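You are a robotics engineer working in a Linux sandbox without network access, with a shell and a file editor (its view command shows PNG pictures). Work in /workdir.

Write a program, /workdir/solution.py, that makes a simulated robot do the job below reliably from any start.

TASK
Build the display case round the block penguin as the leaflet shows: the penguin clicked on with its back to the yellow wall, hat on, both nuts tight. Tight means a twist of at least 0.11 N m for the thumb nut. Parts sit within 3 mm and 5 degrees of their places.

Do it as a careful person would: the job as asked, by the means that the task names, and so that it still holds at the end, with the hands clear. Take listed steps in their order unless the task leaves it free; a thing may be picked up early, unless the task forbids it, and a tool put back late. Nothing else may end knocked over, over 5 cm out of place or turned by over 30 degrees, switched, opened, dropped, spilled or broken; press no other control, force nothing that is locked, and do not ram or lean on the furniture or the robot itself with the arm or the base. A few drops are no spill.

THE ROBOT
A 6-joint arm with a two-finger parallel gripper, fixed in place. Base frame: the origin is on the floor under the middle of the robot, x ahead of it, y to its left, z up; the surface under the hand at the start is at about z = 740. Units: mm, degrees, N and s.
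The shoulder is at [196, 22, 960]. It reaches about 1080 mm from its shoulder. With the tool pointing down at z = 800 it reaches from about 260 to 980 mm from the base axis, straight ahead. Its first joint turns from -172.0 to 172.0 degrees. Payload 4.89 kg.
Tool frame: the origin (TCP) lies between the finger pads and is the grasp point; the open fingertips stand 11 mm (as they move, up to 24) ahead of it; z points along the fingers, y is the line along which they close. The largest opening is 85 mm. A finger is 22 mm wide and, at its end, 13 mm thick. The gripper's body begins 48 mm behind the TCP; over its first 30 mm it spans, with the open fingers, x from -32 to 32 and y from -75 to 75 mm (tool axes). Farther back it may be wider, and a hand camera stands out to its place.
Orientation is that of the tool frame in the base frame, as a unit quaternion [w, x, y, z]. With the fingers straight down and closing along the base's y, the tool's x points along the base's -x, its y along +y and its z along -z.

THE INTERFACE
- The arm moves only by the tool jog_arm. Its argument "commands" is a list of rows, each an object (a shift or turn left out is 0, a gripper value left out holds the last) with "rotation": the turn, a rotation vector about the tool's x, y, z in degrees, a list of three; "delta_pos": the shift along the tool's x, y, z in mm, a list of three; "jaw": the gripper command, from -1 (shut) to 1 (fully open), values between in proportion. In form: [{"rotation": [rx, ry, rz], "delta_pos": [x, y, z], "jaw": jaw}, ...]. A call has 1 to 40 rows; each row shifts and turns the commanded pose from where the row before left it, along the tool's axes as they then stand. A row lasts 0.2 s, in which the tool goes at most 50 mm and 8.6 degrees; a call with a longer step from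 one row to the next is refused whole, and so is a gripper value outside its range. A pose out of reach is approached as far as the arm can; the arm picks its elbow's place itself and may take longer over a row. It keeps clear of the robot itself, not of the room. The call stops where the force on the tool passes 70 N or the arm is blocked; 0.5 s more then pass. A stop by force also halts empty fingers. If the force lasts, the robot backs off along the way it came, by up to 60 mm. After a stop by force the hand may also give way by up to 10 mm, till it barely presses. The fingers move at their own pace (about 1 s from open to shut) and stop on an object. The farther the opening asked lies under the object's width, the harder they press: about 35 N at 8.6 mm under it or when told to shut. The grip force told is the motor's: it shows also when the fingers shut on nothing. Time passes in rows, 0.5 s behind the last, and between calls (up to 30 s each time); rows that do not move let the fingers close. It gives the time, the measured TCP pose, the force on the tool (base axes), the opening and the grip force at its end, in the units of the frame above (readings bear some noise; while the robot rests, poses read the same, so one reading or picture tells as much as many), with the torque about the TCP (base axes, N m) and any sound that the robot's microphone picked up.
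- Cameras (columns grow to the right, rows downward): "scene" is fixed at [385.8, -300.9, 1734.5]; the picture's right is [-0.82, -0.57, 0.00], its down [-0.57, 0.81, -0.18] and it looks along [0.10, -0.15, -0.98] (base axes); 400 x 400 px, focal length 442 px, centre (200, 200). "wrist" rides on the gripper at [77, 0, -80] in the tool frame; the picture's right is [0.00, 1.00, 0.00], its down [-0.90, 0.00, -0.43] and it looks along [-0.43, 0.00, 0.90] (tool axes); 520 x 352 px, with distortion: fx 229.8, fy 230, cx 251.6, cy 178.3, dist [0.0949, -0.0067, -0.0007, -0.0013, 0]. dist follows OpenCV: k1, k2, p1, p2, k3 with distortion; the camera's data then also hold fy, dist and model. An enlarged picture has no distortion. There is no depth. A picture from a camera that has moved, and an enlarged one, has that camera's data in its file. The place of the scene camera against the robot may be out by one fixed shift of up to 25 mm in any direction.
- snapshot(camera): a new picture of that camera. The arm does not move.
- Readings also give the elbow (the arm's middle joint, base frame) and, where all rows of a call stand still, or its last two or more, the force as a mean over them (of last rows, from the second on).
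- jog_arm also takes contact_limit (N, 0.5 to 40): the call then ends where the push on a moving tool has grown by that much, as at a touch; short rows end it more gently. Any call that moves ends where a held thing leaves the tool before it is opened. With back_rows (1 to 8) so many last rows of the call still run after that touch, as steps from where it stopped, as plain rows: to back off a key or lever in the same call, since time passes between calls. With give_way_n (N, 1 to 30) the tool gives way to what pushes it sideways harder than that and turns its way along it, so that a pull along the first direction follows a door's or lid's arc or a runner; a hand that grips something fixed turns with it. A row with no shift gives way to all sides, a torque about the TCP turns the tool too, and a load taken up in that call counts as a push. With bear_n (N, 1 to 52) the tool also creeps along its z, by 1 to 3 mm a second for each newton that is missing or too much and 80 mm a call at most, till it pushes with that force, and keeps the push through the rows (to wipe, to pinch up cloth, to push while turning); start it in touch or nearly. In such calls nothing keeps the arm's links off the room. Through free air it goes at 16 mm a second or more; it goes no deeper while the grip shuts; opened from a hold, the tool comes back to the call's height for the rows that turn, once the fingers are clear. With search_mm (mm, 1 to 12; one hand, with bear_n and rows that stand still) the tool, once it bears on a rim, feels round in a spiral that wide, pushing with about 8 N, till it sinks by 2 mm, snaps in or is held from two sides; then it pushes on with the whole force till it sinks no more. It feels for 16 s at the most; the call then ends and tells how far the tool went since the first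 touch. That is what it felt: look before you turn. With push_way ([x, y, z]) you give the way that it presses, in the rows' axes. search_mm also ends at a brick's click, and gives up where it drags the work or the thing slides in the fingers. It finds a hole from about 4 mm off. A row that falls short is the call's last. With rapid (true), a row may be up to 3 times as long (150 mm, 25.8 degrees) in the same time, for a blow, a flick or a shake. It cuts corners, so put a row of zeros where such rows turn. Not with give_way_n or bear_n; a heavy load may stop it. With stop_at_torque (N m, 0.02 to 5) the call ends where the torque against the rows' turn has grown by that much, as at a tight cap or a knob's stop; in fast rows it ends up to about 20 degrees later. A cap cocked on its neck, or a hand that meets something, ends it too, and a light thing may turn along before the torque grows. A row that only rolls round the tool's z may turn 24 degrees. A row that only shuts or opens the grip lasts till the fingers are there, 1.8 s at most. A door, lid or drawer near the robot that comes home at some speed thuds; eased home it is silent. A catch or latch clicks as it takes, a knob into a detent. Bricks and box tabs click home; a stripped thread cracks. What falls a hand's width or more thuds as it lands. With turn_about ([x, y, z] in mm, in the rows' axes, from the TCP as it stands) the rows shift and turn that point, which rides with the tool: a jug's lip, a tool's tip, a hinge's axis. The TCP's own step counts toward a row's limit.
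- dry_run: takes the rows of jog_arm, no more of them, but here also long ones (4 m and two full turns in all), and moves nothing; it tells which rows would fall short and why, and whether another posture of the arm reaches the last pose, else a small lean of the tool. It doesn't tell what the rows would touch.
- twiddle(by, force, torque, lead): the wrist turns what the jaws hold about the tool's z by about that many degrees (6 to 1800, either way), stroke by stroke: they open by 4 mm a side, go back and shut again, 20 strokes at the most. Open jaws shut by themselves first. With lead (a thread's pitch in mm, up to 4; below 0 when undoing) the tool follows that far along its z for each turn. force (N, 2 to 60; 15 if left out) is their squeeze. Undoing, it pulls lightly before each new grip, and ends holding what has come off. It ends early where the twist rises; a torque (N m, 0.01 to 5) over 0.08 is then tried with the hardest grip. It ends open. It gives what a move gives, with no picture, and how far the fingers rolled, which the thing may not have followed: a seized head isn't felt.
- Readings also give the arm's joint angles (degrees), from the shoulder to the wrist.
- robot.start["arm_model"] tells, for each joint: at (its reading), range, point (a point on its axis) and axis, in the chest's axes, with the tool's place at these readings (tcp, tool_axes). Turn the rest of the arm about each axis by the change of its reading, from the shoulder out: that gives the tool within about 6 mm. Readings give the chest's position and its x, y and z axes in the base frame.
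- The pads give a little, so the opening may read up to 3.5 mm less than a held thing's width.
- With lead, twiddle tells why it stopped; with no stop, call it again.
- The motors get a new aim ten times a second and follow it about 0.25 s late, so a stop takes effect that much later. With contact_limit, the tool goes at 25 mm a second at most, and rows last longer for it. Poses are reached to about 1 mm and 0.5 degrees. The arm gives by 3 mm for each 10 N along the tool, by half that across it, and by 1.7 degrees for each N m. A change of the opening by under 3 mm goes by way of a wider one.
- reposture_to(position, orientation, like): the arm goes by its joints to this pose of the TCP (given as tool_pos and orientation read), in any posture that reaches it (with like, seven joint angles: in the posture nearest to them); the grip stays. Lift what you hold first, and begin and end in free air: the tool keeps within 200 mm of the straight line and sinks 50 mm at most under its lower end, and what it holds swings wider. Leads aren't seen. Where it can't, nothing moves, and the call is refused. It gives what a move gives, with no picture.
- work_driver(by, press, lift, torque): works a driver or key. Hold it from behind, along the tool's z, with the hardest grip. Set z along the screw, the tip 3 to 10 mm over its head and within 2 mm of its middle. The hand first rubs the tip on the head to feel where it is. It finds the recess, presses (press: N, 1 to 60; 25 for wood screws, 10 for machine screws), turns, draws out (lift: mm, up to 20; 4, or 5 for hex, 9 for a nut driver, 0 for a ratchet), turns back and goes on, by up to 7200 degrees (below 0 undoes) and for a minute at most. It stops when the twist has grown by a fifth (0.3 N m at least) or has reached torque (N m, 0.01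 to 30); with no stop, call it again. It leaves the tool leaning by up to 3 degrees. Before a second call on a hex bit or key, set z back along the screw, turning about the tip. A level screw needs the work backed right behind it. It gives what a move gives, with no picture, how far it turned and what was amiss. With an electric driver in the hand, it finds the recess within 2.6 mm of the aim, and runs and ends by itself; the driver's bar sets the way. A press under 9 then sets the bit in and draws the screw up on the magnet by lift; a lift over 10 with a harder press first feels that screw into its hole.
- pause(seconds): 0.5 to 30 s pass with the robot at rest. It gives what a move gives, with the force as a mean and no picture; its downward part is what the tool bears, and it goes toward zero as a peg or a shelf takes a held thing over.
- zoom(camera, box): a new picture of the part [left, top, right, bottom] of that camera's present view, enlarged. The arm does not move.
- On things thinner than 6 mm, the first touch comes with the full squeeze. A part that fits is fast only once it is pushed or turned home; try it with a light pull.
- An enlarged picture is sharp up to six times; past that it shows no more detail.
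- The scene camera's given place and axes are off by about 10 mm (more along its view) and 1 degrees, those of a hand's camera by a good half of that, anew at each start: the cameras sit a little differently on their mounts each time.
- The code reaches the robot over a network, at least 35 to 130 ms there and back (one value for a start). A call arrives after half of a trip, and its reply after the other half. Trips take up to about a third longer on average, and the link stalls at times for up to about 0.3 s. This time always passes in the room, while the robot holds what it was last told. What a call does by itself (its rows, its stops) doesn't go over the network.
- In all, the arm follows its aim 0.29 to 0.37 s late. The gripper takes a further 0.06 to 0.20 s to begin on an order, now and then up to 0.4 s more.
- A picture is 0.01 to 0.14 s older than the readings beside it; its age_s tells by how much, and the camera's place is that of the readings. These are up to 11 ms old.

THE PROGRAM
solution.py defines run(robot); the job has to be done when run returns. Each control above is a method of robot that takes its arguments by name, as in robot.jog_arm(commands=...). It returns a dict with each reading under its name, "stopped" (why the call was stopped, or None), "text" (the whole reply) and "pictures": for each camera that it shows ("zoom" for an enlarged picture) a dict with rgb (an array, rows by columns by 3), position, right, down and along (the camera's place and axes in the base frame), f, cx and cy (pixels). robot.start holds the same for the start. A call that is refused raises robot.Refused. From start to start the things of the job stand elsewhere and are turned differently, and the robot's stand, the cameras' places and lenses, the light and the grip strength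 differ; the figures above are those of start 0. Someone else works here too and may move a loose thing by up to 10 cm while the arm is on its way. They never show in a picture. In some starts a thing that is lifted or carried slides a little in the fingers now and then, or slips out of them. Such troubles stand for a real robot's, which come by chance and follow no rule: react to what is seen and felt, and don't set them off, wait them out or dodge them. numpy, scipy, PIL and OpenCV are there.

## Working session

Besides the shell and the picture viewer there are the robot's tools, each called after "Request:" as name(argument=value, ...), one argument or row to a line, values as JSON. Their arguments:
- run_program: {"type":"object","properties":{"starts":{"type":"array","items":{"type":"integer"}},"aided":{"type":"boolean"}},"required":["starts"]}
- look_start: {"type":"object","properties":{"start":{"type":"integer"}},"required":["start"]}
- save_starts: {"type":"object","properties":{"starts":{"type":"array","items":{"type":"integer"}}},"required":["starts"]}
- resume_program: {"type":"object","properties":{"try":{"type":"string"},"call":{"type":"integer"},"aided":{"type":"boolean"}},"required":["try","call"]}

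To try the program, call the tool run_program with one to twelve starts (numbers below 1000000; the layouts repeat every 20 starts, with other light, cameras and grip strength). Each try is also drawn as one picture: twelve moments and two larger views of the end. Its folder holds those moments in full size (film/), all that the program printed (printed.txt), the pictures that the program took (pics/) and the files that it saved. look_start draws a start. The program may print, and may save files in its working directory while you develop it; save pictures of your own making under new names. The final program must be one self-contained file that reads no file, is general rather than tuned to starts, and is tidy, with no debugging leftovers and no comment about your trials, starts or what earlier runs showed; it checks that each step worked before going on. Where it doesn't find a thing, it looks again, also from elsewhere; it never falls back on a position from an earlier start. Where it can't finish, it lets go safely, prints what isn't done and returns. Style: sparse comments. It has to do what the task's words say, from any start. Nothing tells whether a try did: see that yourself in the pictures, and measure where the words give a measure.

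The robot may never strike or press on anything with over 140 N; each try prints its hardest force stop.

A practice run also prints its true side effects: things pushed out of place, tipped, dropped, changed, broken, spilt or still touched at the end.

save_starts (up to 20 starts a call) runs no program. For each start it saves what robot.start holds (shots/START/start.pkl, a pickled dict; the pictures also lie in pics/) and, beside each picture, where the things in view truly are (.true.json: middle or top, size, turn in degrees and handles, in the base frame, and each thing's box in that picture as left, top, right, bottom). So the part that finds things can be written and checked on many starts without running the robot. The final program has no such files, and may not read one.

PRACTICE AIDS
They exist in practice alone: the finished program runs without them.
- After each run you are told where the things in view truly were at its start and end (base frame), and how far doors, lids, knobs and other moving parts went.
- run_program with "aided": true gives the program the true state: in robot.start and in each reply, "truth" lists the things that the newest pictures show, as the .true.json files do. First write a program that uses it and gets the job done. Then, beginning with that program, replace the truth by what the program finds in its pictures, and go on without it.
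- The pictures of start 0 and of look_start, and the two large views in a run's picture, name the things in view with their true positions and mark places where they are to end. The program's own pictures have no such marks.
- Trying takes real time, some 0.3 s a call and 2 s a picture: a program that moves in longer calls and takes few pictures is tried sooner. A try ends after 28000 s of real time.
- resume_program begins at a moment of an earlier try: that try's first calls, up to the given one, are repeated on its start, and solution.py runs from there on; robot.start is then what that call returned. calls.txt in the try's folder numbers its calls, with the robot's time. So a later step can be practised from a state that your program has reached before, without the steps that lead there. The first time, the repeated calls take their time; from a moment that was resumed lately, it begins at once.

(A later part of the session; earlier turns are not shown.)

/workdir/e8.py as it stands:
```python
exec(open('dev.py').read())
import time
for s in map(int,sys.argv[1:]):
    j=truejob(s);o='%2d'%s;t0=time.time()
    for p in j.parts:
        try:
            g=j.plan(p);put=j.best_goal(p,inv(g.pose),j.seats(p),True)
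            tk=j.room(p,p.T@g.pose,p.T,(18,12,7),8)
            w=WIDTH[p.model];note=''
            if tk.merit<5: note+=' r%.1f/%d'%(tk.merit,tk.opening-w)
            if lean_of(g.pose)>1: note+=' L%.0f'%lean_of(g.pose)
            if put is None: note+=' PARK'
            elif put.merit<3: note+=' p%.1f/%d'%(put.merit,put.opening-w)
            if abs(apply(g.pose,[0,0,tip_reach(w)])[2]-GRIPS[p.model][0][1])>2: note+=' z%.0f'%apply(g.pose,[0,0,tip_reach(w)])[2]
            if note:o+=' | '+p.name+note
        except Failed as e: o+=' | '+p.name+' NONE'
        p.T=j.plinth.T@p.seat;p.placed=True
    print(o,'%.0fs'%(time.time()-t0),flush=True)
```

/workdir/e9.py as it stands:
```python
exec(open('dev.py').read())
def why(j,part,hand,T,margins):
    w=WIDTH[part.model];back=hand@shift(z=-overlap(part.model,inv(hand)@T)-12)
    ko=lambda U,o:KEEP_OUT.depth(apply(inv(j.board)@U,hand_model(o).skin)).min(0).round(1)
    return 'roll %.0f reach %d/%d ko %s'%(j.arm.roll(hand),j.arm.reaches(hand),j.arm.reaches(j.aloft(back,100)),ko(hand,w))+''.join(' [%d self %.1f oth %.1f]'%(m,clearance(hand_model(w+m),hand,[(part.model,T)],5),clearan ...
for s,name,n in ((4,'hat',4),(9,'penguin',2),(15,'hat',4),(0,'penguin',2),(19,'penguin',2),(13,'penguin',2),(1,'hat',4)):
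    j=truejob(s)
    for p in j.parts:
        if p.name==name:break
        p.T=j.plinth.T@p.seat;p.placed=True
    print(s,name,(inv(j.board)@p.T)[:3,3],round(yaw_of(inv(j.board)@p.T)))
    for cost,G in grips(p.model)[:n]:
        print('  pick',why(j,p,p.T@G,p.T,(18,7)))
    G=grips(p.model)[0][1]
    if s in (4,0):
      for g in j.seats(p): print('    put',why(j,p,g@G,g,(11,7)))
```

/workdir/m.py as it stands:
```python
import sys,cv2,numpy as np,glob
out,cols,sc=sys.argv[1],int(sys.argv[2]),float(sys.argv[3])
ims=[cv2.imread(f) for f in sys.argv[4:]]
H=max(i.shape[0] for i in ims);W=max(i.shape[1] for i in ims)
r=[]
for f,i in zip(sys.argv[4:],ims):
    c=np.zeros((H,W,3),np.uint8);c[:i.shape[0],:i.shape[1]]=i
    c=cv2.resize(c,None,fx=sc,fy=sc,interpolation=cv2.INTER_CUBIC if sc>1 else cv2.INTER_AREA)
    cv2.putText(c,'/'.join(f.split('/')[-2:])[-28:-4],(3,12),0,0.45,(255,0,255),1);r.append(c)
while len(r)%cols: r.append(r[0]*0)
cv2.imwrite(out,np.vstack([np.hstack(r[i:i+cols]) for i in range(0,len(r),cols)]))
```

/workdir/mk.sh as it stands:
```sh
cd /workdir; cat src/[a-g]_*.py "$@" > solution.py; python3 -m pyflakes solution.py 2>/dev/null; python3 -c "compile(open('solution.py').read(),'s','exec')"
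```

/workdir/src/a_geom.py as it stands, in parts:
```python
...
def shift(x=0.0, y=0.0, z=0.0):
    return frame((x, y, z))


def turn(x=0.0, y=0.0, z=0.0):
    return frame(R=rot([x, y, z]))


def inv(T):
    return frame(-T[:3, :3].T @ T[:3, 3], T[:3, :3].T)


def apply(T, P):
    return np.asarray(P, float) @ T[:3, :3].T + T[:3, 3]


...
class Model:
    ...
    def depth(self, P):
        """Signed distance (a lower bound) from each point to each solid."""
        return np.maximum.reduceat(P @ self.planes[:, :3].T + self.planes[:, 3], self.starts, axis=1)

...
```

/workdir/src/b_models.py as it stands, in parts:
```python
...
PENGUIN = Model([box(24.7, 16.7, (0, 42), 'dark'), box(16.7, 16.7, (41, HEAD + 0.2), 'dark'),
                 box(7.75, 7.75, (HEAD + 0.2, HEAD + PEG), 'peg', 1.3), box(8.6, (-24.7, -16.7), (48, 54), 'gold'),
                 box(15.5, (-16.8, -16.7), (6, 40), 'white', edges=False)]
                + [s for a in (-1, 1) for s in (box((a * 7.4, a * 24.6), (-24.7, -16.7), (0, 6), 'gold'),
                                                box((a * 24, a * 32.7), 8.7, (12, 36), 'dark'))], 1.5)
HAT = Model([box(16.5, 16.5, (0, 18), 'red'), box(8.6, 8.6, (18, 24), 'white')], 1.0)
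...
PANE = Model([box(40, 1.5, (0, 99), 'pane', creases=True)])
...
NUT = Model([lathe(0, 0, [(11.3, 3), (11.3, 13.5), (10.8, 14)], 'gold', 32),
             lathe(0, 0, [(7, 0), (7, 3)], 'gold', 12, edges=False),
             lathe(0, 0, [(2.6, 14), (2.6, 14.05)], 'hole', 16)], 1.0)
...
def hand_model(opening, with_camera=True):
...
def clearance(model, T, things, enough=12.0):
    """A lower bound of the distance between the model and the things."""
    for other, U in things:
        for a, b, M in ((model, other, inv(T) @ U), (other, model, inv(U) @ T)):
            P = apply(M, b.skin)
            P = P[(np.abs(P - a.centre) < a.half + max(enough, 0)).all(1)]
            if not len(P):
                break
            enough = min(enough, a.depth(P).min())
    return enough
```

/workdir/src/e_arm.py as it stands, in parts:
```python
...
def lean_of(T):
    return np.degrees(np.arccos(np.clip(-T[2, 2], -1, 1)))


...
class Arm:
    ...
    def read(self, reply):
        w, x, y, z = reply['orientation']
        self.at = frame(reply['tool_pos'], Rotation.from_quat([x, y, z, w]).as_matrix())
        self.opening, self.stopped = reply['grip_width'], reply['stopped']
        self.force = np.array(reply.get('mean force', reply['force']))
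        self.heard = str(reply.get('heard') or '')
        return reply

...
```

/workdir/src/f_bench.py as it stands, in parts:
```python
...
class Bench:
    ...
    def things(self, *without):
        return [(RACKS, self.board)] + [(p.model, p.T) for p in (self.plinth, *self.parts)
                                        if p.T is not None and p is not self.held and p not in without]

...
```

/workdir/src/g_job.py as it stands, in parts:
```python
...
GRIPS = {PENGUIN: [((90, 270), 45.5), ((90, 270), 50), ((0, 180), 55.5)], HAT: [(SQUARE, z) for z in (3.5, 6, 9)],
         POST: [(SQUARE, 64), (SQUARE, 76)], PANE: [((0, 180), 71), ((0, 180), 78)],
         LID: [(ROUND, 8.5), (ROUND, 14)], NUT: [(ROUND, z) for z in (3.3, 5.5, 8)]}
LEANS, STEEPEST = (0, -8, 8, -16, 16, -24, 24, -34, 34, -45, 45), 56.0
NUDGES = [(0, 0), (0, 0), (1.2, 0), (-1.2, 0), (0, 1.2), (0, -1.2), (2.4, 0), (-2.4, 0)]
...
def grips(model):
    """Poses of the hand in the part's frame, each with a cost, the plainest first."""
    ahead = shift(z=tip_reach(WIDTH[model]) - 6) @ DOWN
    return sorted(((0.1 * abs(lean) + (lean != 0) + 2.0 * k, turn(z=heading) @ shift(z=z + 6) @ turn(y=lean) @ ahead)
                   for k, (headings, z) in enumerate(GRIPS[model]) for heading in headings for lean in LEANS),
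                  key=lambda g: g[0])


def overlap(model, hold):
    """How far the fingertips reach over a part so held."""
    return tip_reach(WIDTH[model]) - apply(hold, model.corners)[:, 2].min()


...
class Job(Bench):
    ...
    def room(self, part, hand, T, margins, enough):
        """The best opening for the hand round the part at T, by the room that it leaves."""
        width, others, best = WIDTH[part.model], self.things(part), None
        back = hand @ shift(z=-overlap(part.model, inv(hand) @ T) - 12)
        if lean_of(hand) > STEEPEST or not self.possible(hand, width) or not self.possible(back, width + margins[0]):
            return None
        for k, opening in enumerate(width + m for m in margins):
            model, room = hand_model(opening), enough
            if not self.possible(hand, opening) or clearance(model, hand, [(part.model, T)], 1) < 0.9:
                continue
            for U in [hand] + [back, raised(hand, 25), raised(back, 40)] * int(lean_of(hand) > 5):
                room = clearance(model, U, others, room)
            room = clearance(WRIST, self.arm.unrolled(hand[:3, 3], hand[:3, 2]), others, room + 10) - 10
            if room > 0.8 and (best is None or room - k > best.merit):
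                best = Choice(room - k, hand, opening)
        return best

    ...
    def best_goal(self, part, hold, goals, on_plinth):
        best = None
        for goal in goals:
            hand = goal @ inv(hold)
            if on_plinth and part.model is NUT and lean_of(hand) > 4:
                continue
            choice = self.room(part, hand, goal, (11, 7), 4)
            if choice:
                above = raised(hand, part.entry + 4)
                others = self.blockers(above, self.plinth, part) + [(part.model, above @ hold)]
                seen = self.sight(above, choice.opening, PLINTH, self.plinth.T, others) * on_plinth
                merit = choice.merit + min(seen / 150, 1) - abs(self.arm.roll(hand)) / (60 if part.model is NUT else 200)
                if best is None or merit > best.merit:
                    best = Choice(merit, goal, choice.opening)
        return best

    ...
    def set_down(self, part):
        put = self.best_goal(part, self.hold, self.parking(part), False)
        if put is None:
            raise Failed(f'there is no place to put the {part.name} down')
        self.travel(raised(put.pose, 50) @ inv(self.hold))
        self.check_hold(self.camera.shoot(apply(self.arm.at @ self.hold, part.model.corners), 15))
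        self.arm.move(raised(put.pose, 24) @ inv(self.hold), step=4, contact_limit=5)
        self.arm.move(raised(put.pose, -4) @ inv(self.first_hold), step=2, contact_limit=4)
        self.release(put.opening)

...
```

```bash
cd /workdir; export OMP_NUM_THREADS=1; python3 - <<'E'
s=open('e9.py').read()
s=s.replace("((4,'hat',4),(9,'penguin',2),(15,'hat',4),(0,'penguin',2),(19,'penguin',2),(13,'penguin',2),(1,'hat',4))","((8,'hat',4),(9,'hat',4),(18,'hat',4),(0,'penguin',2),(19,'penguin',2),(2,'hat',4))").replace("if s in (4,0)","if s in (8,)")
s=s.replace("        print('  pick',why(j,p,p.T@G,p.T,(18,7)))","""        hm=hand_model(WIDTH[p.model]+12);o=[]
        for m,T in j.things(p):
            P=apply(inv(p.T@G)@T,m.skin);D=hm.depth(P);i,k=np.unravel_index(D.argmin(),D.shape)
            if D.min()<5:o.append(([n for n,v in globals().items() if v is m][0],int(k),P[i].round(),round(D.min(),1)))
        print('  pick',why(j,p,p.T@G,p.T,(18,7)),o)""")
open('e9.py','w').write(s)
E
python3 e9.py
```

```text
8 hat [-250.99   47.79    0.  ] 108
  pick roll -6 reach 1/1 ko [ 11.5   3.5 520.4 107.5] [18 self 5.0 oth -1.4] [7 self 3.5 oth -1.4] [('PANE', 2, array([101.,  16., -72.]), np.float64(-1.0)), ('PANE', 2, array([ 58., -21., -71.]), np.float64(3.6))]
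  pick roll -96 reach 1/1 ko [ 11.5   3.5 493.3  82.4] [18 self 5.0 oth -9.2] [7 self 3.5 oth -5.6] [('RACKS', 10, array([-5., 36.,  7.]), np.float64(-4.5)), ('PANE', 11, array([ -4.,  47., -28.]), np.float64(-7.6))]
  pick roll 174 reach 0/0 ko [ 11.5   3.5 520.4  73.4] [18 self 5.0 oth 6.8] [7 self 3.5 oth 6.8] []
  pick roll 84 reach 1/1 ko [ 11.5   3.5 546.1  82.4] [18 self 5.0 oth -9.2] [7 self 3.5 oth -5.6] [('RACKS', 5, array([  5., -36.,   7.]), np.float64(-4.5)), ('PANE', 6, array([  4., -47., -28.]), np.float64(-7.6))]
    put roll -30 reach 1/1 ko [101.5  93.5 269.5 266.9] [11 self 5.0 oth -0.5] [7 self 3.5 oth 1.0]
    put roll -120 reach 1/1 ko [101.5  93.5 242.4 241.8] [11 self 5.0 oth 5.3] [7 self 3.5 oth 4.1]
    put roll 150 reach 1/1 ko [101.5  93.5 269.5 232.7] [11 self 5.0 oth -0.5] [7 self 3.5 oth 1.1]
    put roll 60 reach 1/1 ko [101.5  93.5 295.2 241.8] [11 self 5.0 oth 5.3] [7 self 3.5 oth 4.1]
9 hat [-179.88   77.3     0.  ] 2
  pick roll 89 reach 1/1 ko [ 11.5   3.5 484.2  56.1] [18 self 5.0 oth 0.3] [7 self 3.5 oth 0.3] [('PANE', 7, array([ 14., -75., -72.]), np.float64(0.3))]
  pick roll -1 reach 1/1 ko [ 11.5   3.5 449.4  86.3] [18 self 5.0 oth -1.9] [7 self 3.5 oth -1.9] [('PANE', 2, array([ 77.,  10., -72.]), np.float64(-1.9))]
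  pick roll -91 reach 1/1 ko [ 11.5   3.5 422.2  56.1] [18 self 5.0 oth 0.3] [7 self 3.5 oth 0.3] [('PANE', 12, array([-14.,  75., -72.]), np.float64(0.3))]
  pick roll 179 reach 0/0 ko [ 11.5   3.5 449.4  47. ] [18 self 5.0 oth 12.0] [7 self 3.5 oth 12.0] []
18 hat [107.16  51.12   0.  ] 153
  pick roll -87 reach 1/1 ko [ 11.5   3.5 138.7  81.7] [18 self 5.0 oth -1.7] [7 self 3.5 oth 1.9] [('PLINTH', 10, array([ 9., 41.,  8.]), np.float64(0.5))]
  pick roll -177 reach 0/0 ko [ 11.5   3.5 164.8  73.6] [18 self 5.0 oth 8.1] [7 self 3.5 oth 8.1] []
  pick roll 93 reach 1/1 ko [ 11.5   3.5 184.1  81.7] [18 self 5.0 oth -1.7] [7 self 3.5 oth 1.9] [('PLINTH', 5, array([ -9., -41.,   8.]), np.float64(0.5))]
  pick roll 3 reach 1/1 ko [ 11.5   3.5 164.8 101.3] [18 self 5.0 oth -1.1] [7 self 3.5 oth -1.1] [('PENGUIN', 2, array([100., -10., -71.]), np.float64(-1.1))]
0 penguin [129.65 -28.22   0.  ] 12
  pick roll -37 reach 1/1 ko [ 53.5  45.5 139.2 196. ] [18 self 5.0 oth -1.4] [7 self 3.3 oth -1.4] [('PLINTH', 12, array([-12.,  74., -50.]), np.float64(-1.1))]
  pick roll 143 reach 1/1 ko [ 53.5  45.5 139.2 159.4] [18 self 5.0 oth -1.4] [7 self 3.3 oth -1.4] [('PLINTH', 7, array([ 12., -74., -50.]), np.float64(-1.1))]
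19 penguin [264.33 -31.57   0.  ] -109
  pick roll 64 reach 1/1 ko [ 53.5  45.5  51.4 172.4] [18 self 5.0 oth -0.1] [7 self 3.3 oth 2.1] [('POST', 7, array([ -9., -67., -31.]), np.float64(2.1))]
  pick roll -116 reach 1/1 ko [ 53.5  45.5  51.4 172.4] [18 self 5.0 oth -0.1] [7 self 3.3 oth 2.1] [('POST', 12, array([  9.,  67., -31.]), np.float64(2.1))]
2 hat [18.1  44.68  0.  ] 165
  pick roll -85 reach 1/1 ko [ 11.5   3.5 223.8  84.9] [18 self 5.0 oth -6.2] [7 self 3.5 oth -4.6] [('PLINTH', 1, array([ 34.,  37., -93.]), np.float64(-4.6))]
  pick roll -175 reach 0/0 ko [ 11.5   3.5 251.   75.8] [18 self 5.0 oth -2.5] [7 self 3.5 oth -2.5] [('PLINTH', 1, array([-36.,  37., -81.]), np.float64(-2.5))]
  pick roll 95 reach 1/1 ko [ 11.5   3.5 278.2  84.9] [18 self 5.0 oth -6.2] [7 self 3.5 oth -4.6] [('PLINTH', 1, array([-34., -37., -93.]), np.float64(-4.6))]
  pick roll 5 reach 1/1 ko [ 11.5   3.5 251.  111.1] [18 self 5.0 oth -2.5] [7 self 3.5 oth -2.5] [('PLINTH', 1, array([ 36., -37., -81.]), np.float64(-2.5)), ('PENGUIN', 2, array([ 96.,  -1., -72.]), np.float64(-2.4))]
```

```bash
cd /workdir; export OMP_NUM_THREADS=1; python3 - <<'E'
p='src/g_job.py'; s=open(p).read()
i=s.index("    return sorted(((0.1 * abs(lean)");j=s.index("def overlap")
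s=s[:i]+'''    asides = [0] + [s * ASIDE[model] for s in (-1, 1) if model in ASIDE]
    return sorted(((0.1 * abs(lean) + (lean != 0) + 0.9 * (x != 0) + 2.0 * k,
                    turn(z=heading) @ shift(x, 0, z + 6) @ turn(y=lean) @ ahead)
                   for k, (headings, z) in enumerate(GRIPS[model]) for heading in headings for lean in LEANS
                   for x in asides), key=lambda g: g[0])


'''+s[j:]
s=s.replace("LEANS, STEEPEST =","ASIDE = {PENGUIN: 6, HAT: 6, PANE: 15, NUT: 5}\nLEANS, STEEPEST =")
s=s.replace("if on_plinth and part.model is NUT and lean_of(hand) > 4:","if on_plinth and part.model is NUT and (lean_of(hand) > 4 or abs(hold[0, 3]) > 2):")
s=s.replace("""            model, room = hand_model(opening), enough
            if not""","""            model, room = hand_model(opening), enough
            if best and best.merit >= enough - k:
                break
            if not""")
open(p,'w').write(s)
p='src/b_models.py'; s=open(p).read()
s=s.replace("""    for other, U in things:
        for a, b, M in ((model, other, inv(T) @ U), (other, model, inv(U) @ T)):
            P = apply(M, b.skin)
            P = P[(np.abs(P - a.centre) < a.half + max(enough, 0)).all(1)]
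            if not len(P):
                break
            enough = min(enough, a.depth(P).min())
    return enough
""","""    for other, U in things:
        for a, b, M in ((model, other, inv(T) @ U), (other, model, inv(U) @ T)):
            if enough < 0 or (np.abs(apply(M, b.centre) - a.centre) > a.half + b.radius + enough).any():
                break
            P = apply(M, b.skin)
            P = P[(np.abs(P - a.centre) < a.half + enough).all(1)]
            if not len(P):
                break
            enough = min(enough, a.depth(P).min())
    return enough
""")
open(p,'w').write(s)
s=open('e8.py').read().replace("            if put is None","            if abs(inv(g.pose)[0,3])>3 and lean_of(g.pose)<1: note+=' X'\n            if put is None");open('e8.py','w').write(s)
E
(python3 e8.py 0 1 2 4 7 8 > o1.txt 2>&1 & python3 e8.py 9 12 15 16 18 19 > o2.txt 2>&1; wait); cat o1.txt o2.txt; sh mk.sh dbg.py
```

```text
 0 | penguin r1.7/18 L8 z50 | left pane p3.0/7 | left nut X PARK 39s
 1 | hat L8 21s
 2 | hat L24 z10 27s
 4 | hat L8 z6 | left pane p3.0/7 30s
 7 | hat X 35s
 8 | hat L8 z6 | right pane p3.0/7 42s
 9 | hat L8 z6 | right pane p2.9/7 39s
12 | hat L16 z6 | front pane p3.0/7 39s
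15 | hat L8 34s
16 | hat X 32s
18 | hat L8 z6 | front pane p2.9/7 38s
19 | penguin r1.1/12 | front pane p3.0/7 44s
```

Request:
run_program(
  starts=[23,26],
  aided=true,
)

```text
start 23: the program ran to its end; ended at 309 s after 132 calls; force stops 0; side effects: none; picture: runs/017_start23/film.png
truly, at the start (base frame, mm): case plinth middle [637.0, -474.0, 815.0], turned 93.0 degrees; corner post middle [365.0, -496.0, 798.0], turned -135.0 degrees; corner post middle [315.0, -546.0, 798.0], turned -135.0 degrees; acrylic pane middle [636.0, -216.0, 797.0], turned -135.0 degrees; acrylic pane middle [675.0, -256.0, 797.0], turned -135.0 degrees; acrylic pane middle [714.0, -295.0, 797.0], turned -135.0 degrees; case lid middle [427.0, -658.0, 761.0], turned 147.0 degrees; block penguin middle [540.0, -577.0, 786.0], turned 126.0 degrees; red bobble hat middle [452.0, -448.0, 760.0], turned -132.0 degrees; thumb nut middle [500.0, -302.0, 755.0], turned -59.0 degrees; thumb nut middle [424.0, -396.0, 755.0], turned 48.0 degrees; case work board middle [570.0, -434.0, 754.0], turned -135.0 degrees
truly, at the end (base frame, mm): case plinth middle [637.0, -474.0, 815.0], turned 93.0 degrees; corner post middle [365.0, -496.0, 798.0], turned -135.0 degrees; corner post middle [315.0, -546.0, 798.0], turned -135.0 degrees; acrylic pane middle [636.0, -216.0, 797.0], turned -135.0 degrees; acrylic pane middle [675.0, -256.0, 797.0], turned -135.0 degrees; acrylic pane middle [714.0, -295.0, 797.0], turned -135.0 degrees; case lid middle [427.0, -658.0, 761.0], turned 147.0 degrees; block penguin middle [540.0, -577.0, 786.0], turned 126.0 degrees; red bobble hat middle [452.0, -448.0, 760.0], turned -132.0 degrees; thumb nut middle [500.0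, -302.0, 755.0], turned -59.0 degrees; thumb nut middle [424.0, -396.0, 755.0], turned 48.0 degrees; case work board middle [570.0, -434.0, 754.0], turned -135.0 degrees; folded yellow t-shirt middle [188.0, -760.0, 771.0], turned -134.0 degrees; folded yellow t-shirt middle [197.0, -764.0, 750.0], turned -136.0 degrees; case leaflet middle [781.0, -632.0, 873.0], turned -138.0 degrees; crumpled yellow t-shirt middle [390.0, -938.0, 773.0]
Stopped: the plinth was not found. Not done: penguin, hat, left post, right post, left pane, right pane, front pane, lid, left nut, right nut
cpu 103 wall 242 pics 44

start 26: the program ran to its end; ended at 743 s after 379 calls; force stops 0; side effects: case penguin is still touched; picture: runs/017_start26/film.png
truly, at the start (base frame, mm): case plinth middle [570.0, -435.0, 815.0], turned -143.0 degrees; corner post middle [354.0, -562.0, 798.0], turned -137.0 degrees; corner post middle [303.0, -609.0, 798.0], turned -137.0 degrees; acrylic pane middle [635.0, -291.0, 797.0], turned -137.0 degrees; acrylic pane middle [672.0, -331.0, 797.0], turned -137.0 degrees; acrylic pane middle [710.0, -372.0, 797.0], turned -137.0 degrees; case lid middle [493.0, -689.0, 761.0], turned 57.0 degrees; block penguin middle [269.0, -657.0, 782.0], turned -49.0 degrees; red bobble hat middle [428.0, -406.0, 758.0], turned 7.0 degrees; thumb nut middle [753.0, -409.0, 755.0], turned -50.0 degrees; thumb nut middle [598.0, -598.0, 755.0], turned -85.0 degrees
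truly, at the end (base frame, mm): case plinth middle [570.0, -435.0, 815.0], turned -143.0 degrees; corner post middle [354.0, -562.0, 798.0], turned -137.0 degrees; corner post middle [303.0, -609.0, 798.0], turned -137.0 degrees; acrylic pane middle [636.0, -291.0, 797.0], turned -137.0 degrees; acrylic pane middle [673.0, -332.0, 797.0], turned -137.0 degrees; acrylic pane middle [710.0, -372.0, 797.0], turned -137.0 degrees; case lid middle [493.0, -689.0, 761.0], turned 57.0 degrees; block penguin middle [569.0, -429.0, 864.0], turned -143.0 degrees; red bobble hat middle [428.0, -406.0, 758.0], turned 8.0 degrees; thumb nut middle [753.0, -409.0, 755.0], turned -50.0 degrees; thumb nut middle [598.0, -599.0, 755.0], turned -85.0 degrees; case work board middle [562.0, -507.0, 754.0], turned -137.0 degrees; case leaflet middle [743.0, -758.0, 873.0], turned -134.0 degrees
penguin: the penguin would not go in
penguin: the penguin would not go in
penguin: the penguin would not go in
penguin: the penguin would not go in
penguin: the penguin would not go in
penguin: the penguin would not go in
Stopped: the penguin could not be fitted. Not done: penguin, hat, left post, right post, left pane, right pane, front pane, lid, left nut, right nut
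cpu 275 wall 995 pics 145
```

```bash
cd /workdir; cut -c1-190 runs/017_start23/log.txt | head -24; echo; cut -c1-215 runs/017_start26/log.txt | sed -n '1,70p' | grep -v "search\|BOARD"
```

```text
[ 11 15s] f001 fit BOARD v [2, 3, 4] 0.77 n550 d [  1.9   7.2 -10.4  -0.    0.   -0.3] at [ 575.9 -427.3  737.6] yaw -135.3 tilt 0.0 
[ 11 15s] f002 fit BOARD v [2, 3, 4] 0.77 n548 d [-0.1 -0.1 -0.2 -0.   0.  -0. ] at [ 575.9 -427.2  737.4] yaw -135.3 tilt 0.0 
[ 11 15s] > survey plinth
[ 11 15s]       search LID 0.93 0.92 0.85 0.85 0.81 0.73 0.71 0.67
[ 11 15s]       search PLINTH 0.88 0.86 0.65 0.64 0.59 0.58 0.56 0.52
[ 11 15s]       search HAT 0.82 0.81 0.41 0.41 0.35 0.34 0.33 0.33
[ 11 15s]       search PENGUIN 0.84 0.83 0.80 0.80 0.78 0.76 0.60 0.54
[ 11 15s]       search NUT 0.90 0.88 0.87 0.84 0.80 0.74 0.73 0.42
[ 11 15s]       search NUT 0.74 0.73 0.71 0.64 0.53 0.42 0.41 0.23
[ 11 15s]     plinth [ 643. -468.  735.] 92 0 ERR [  6.4   5.9 -12.1] low -12.8 yaw -1 tilt 0
[ 11 15s]     penguin [ 675. -650.  729.] 68 0 ERR [138.3 -74.8 -19.7] low -19.5 yaw -58 tilt 0
[ 11 15s]     hat [ 457. -441.  736.] 46 0 ERR [  5.    6.7 -11.7] low -11.7 yaw -2 tilt 0
[ 11 15s]     lid [ 434. -653.  733.] 59 0 ERR [  7.1   5.2 -14.1] low -14.6 yaw 2 tilt 0
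[ 11 15s]     left nut [ 430. -389.  738.] -10 0 ERR [  6.3   6.8 -10.4] low -10.5 yaw 2 tilt 0
[ 11 15s]     right nut [ 505. -294.  739.] -7 0 ERR [ 4.6  7.8 -8.9] low -8.9 yaw 7 tilt 0
[ 11 15s] < survey cpu 11.6
[ 11 15s] > calibrate
[ 32 60s] f003 fit PLINTH v [5, 6, 7, 8, 9, 10, 11] 0.40 n2364 d [-9.  -1.1  5.4 -0.  -0.   0.6] at [ 644.9 -477.   740.5] yaw 92.9 tilt 0.0 ERR [ 7.9 -3.  -6.8] low -7.5 yaw -0 tilt 0
[ 32 60s] f004 fit PLINTH v [5, 6, 7, 8, 9, 10, 11] 0.51 n2924 d [-0.2  2.8  3.8  0.   0.   0.3] at [ 642.  -477.4  744.3] yaw 93.2 tilt 0.0 ERR [ 5.  -3.4 -3. ] low -3.7 yaw 0 tilt 0
[ 32 60s] f005 fit PLINTH v [5, 6, 7, 8, 9, 10, 11] 0.56 n3225 d [-0.3  0.9  2.4  0.   0.  -0.3] at [ 641.1 -477.7  746.7] yaw 92.9 tilt 0.0 ERR [ 4.1 -3.7 -0.6] low -1.3 yaw -0 tilt 0
[ 32 60s] f006 fit PLINTH v [5, 6, 7, 8, 9, 10, 11] 0.56 n3201 d [-0.  0. -0.  0.  0. -0.] at [ 641.1 -477.7  746.7] yaw 92.9 tilt 0.0 ERR [ 4.1 -3.7 -0.6] low -1.3 yaw -0 tilt 0
[ 32 60s]     camera p=[0. 0. 0.] r=[0. 0. 0.] False
[ 32 60s] < calibrate cpu 12.0
[ 41 87s] > survey plinth

[ 11 16s] > survey plinth
[ 11 16s]     plinth [ 570. -440.  735.] -140 0 ERR [  0.4  -4.6 -12.6] low -13.3 yaw 3 tilt 0
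[ 11 16s]     penguin [ 268. -664.  729.] -99 0 ERR [ -4.5  -6.4 -15.2] low -11.0 yaw -50 tilt 17
[ 11 16s]     hat [ 427. -410.  733.] 6 0 ERR [ -1.4  -4.1 -12.9] low -6.9 yaw -1 tilt 16
[ 11 16s]     lid [ 495. -694.  734.] 58 0 ERR [  2.2  -4.6 -13.2] low -13.7 yaw 1 tilt 0
[ 11 16s]     left nut [ 754. -412.  735.] -9 0 ERR [  1.5  -2.7 -12.9] low -12.9 yaw -4 tilt 0
[ 11 16s]     right nut [ 601. -604.  737.] 15 0 ERR [  3.2  -5.5 -11.5] low -11.5 yaw -5 tilt 0
[ 11 16s] < survey cpu 10.7
[ 11 16s] > calibrate
[ 32 60s] f003 fit PLINTH v [5, 6, 7, 8, 9, 10, 11] 0.42 n2451 d [-0.7 -1.7  4.9  0.  -0.  -2. ] at [ 569.8 -437.8  739.6] yaw -141.6 tilt 0.0 ERR [-0.2 -2.8 -7.7] low -8.4 yaw 1 tilt 0
[ 32 60s] f004 fit PLINTH v [5, 6, 7, 8, 9, 10, 11] 0.85 n5040 d [-1.8 -2.4  6.6  0.  -0.  -1.5] at [ 569.7 -434.8  746.2] yaw -143.1 tilt 0.0 ERR [-0.3  0.2 -1.1] low -1.8 yaw -0 tilt 0
[ 32 60s] f005 fit PLINTH v [5, 6, 7, 8, 9, 10, 11] 0.85 n5037 d [ 0.  0.  0.  0. -0. -0.] at [ 569.7 -434.8  746.2] yaw -143.1 tilt 0.0 ERR [-0.3  0.2 -1.1] low -1.8 yaw -0 tilt 0
[ 32 60s] f006 fit PLINTH v [5, 6, 7, 8, 9, 10, 11] 0.85 n5037 d [ 0. -0. -0.  0. -0.  0.] at [ 569.7 -434.8  746.2] yaw -143.1 tilt 0.0 ERR [-0.3  0.2 -1.1] low -1.8 yaw -0 tilt 0
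[ 32 60s]     camera p=[ -0.19  -4.16 -10.47] r=[-0.46  0.13  0.48] True
[ 32 60s] < calibrate cpu 12.8
[ 32 60s] > survey
[ 32 60s]     plinth [ 570. -435.  746.] -143 0 ERR [-0.3  0.2 -1.1] low -1.8 yaw -0 tilt 0
[ 32 60s]     penguin [ 264. -660.  738.] -94 0 ERR [-8.6 -3.2 -6.6] low -2.4 yaw -45 tilt 17
[ 32 60s]     hat [ 427. -405.  743.] 3 0 ERR [-1.4  0.7 -3. ] low 3.0 yaw -4 tilt 16
[ 32 60s]     lid [ 493. -690.  745.] -32 0 ERR [-0.3 -0.8 -2.1] low -2.6 yaw 1 tilt 0
[ 32 60s]     left nut [ 754. -410.  745.] -8 0 ERR [ 1.2 -1.  -3. ] low -3.0 yaw -3 tilt 0
[ 32 60s]     right nut [ 598. -600.  747.] -9 0 ERR [ 0.2 -1.6 -1.3] low -1.4 yaw 1 tilt 0
[ 32 60s] < survey cpu 7.1
[ 32 60s] > examine penguin
[ 38 88s] f009 measure PENGUIN v [12, 13] 0.24 n160 d [-4.3 -0.2  3.5  0.5  2.4  0.7] at [ 264.5 -656.2  741.2] yaw -93.3 tilt 2.4 ERR [-8.9 -0.5 -3.2] low -0.1 yaw -44 tilt 17
[ 38 88s] f010 measure PENGUIN v [12, 13] 0.71 n462 d [-9.4 14.7  4.  14.5  5.1 44. ] at [ 279.7 -647.8  745.7] yaw -49.1 tilt 17.0 ERR [-0.3 -0.9 -1.4] low -1.8 yaw -0 tilt 17
[ 38 88s] < examine cpu 6.0
[ 38 88s] > plan penguin
[ 38 88s]     grasp {'merit': np.float64(12.994424172014094), 'pose': 'p=[ 0.    0.   69.07] r=[ 127.28 -127.28   -0.  ]', 'opening': 51}
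[ 38 88s] > pick penguin
[ 42 103s] f011 fit PENGUIN v [14] 0.61 n207 d [-0.3  0.1 -0.  -0.   0.   0.1] at [ 279.6 -647.6  745.7] yaw -49.0 tilt 17.0 ERR [-0.4 -0.7 -1.4] low -1.8 yaw 0 tilt 17
[ 45 109s] f012 fit PENGUIN v [15] 0.74 n190 d [ 0.5  2.  -0.2  0.9 -0.1 -0.1] at [ 280.8 -647.5  745.9] yaw -49.0 tilt 17.8 ERR [-0.6  0.2 -1.4] low -1.8 yaw -0 tilt 17
[ 46 112s] > insert penguin
[ 50 121s] f013 check_hold PENGUIN v [16] 0.60 n162 d [-0.  -1.2 -3.5 -0.7  0.   0.1] at [ 570.7 -434.5  873.3] yaw -142.9 tilt 0.7 ERR [ 0.4 -1.8 -1. ] low 0.9 yaw 0 tilt 4
[ 50 121s]       shares 0.60/162 0.56/151 0.56/151 0.53/150 0.52/145 0.40/113 0.44/125 0.38/108 0.39/122
[ 50 121s] f014 fit PLINTH v [16] 0.84 n361 d [ 0.2 -0.2 -0.   0.  -0.  -0. ] at [ 569.4 -434.8  746.2] yaw -143.1 tilt 0.0 ERR [-0.6  0.2 -1.1] low -1.8 yaw -0 tilt 0
[ 52 130s] f015 check_hold PENGUIN v [17] 0.57 n155 d [-0.3 -0.6 -4.3 -0.3  0.2 -0.1] at [ 570.1 -434.8  782.3] yaw -143.6 tilt 0.4 ERR [ 0.8 -1.3 -1. ] low 0.1 yaw -1 tilt 4
[ 52 130s]       shares 0.54/147 0.57/155 0.56/151 0.49/136 0.49/139 0.43/102 0.45/107 0.35/78 0.33/69
[ 52 130s] f016 fit PLINTH v [17] 0.81 n274 d [-0.3  0.   0.   0.  -0.   0.1] at [ 569.6 -434.6  746.2] yaw -143.1 tilt 0.0 ERR [-0.4  0.4 -1.1] low -1.8 yaw -0 tilt 0
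[ 53 133s]     jog_arm {'contact_limit': 4} -> TOUCH [571.3, -434.6, 855.6] F [-0.1, 0.6, 1.3] M [-0.01, -0.05, -0.02] w 32.0 33.7 
[ 54 133s] f017 check_hold PENGUIN v [18] 0.59 n161 d [-0.4 -0.8 -4.5 -0.5  0.3 -0. ] at [ 570.1 -434.7  782. ] yaw -143.6 tilt 0.3 ERR [ 0.9 -1.4 -1.2] low -0.1 yaw -1 tilt 4
[ 54 133s]       shares 0.57/155 0.57/155 0.59/161 0.52/147 0.42/117 0.43/103 0.41/98 0.36/80 0.36/75
[ 54 133s] f018 fit PLINTH v [18] 0.79 n267 d [ 0.1  0.   0.   0.  -0.   0. ] at [ 569.6 -434.7  746.2] yaw -143.1 tilt 0.0 ERR [-0.4  0.3 -1.1] low -1.8 yaw -0 tilt 0
[ 57 138s] f019 check_hold PENGUIN v [19] 0.60 n161 d [-0.3 -1.  -4.3 -0.6  0.2  0. ] at [ 569.4 -434.6  783.7] yaw -143.0 tilt 0.3 ERR [ 0.8 -1.5 -1.6] low -0.4 yaw -0 tilt 4
[ 57 138s]       shares 0.51/138 0.60/161 0.59/159 0.50/141 0.49/136 0.40/97 0.41/100 0.33/78 0.32/72
[ 57 138s] f020 fit PLINTH v [19] 0.82 n281 d [ 0.  -0.1  0.   0.  -0.   0. ] at [ 569.5 -434.6  746.2] yaw -143.0 tilt 0.0 ERR [-0.5  0.4 -1.1] low -1.8 yaw -0 tilt 0
[ 58 141s]     jog_arm {'contact_limit': 4} -> TOUCH [569.9, -434.9, 855.6] F [0.2, -0.2, 0.0] M [-0.02, -0.02, 0.04] w 32.0 34.4 
[ 59 141s] f021 check_hold PENGUIN v [20] 0.59 n160 d [-0.3 -1.  -4.3 -0.6  0.2  0. ] at [ 569.4 -434.9  782.1] yaw -143.0 tilt 0.3 ERR [ 0.9 -1.7 -1.2] low -0.0 yaw -0 tilt 4
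[ 59 141s]       shares 0.51/138 0.59/160 0.55/149 0.51/142 0.48/134 0.44/106 0.44/103 0.34/71 0.38/81
[ 59 141s] f022 fit PLINTH v [20] 0.78 n263 d [ 0.1  0.2  0.   0.  -0.  -0. ] at [ 569.5 -434.8  746.2] yaw -143.1 tilt 0.0 ERR [-0.5  0.2 -1.1] low -1.8 yaw -0 tilt 0
[ 62 146s] f023 check_hold PENGUIN v [21] 0.60 n162 d [-0.3 -1.  -4.3 -0.6  0.2 -0. ] at [ 569.3 -434.7  783.8] yaw -143.1 tilt 0.3 ERR [-0.3 -1.6 -1.5] low -0.3 yaw -0 tilt 4
[ 62 146s]       shares 0.51/138 0.60/162 0.57/155 0.48/135 0.46/129 0.38/93 0.42/102 0.34/81 0.29/66
[ 62 146s] f024 fit PLINTH v [21] 0.82 n280 d [ 0.1 -0.2  0.   0.  -0.   0. ] at [ 569.4 -434.7  746.2] yaw -143.1 tilt 0.0 ERR [-0.6  0.3 -1.1] low -1.8 yaw -0 tilt 0
[ 64 149s] f025 check_hold PENGUIN v [22] 0.66 n180 d [-0.5 -1.1 -4.3 -0.7  0.3 -0. ] at [ 568.7 -435.6  783.5] yaw -143.0 tilt 0.4 ERR [ 0.6 -1.4 -1.8] low 0.3 yaw -0 tilt 4
```

```bash
cd /workdir; ls -l --time-style=full-iso runs/017_start23/v001.pkl runs/017_start23/v044.pkl runs/017_start26/v001.pkl runs/017_start26/v145.pkl | cut -c30-; cd runs/017_start26; python3 ../../m.py ../../v/a.png 2 0.9 f011* f012* f013* f015*
```

```text
95 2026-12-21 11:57:43.809355592 +0000 runs/017_start23/v001.pkl
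11 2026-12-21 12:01:44.081224107 +0000 runs/017_start23/v044.pkl
95 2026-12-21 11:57:44.006878064 +0000 runs/017_start26/v001.pkl
21 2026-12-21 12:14:08.759404009 +0000 runs/017_start26/v145.pkl
```

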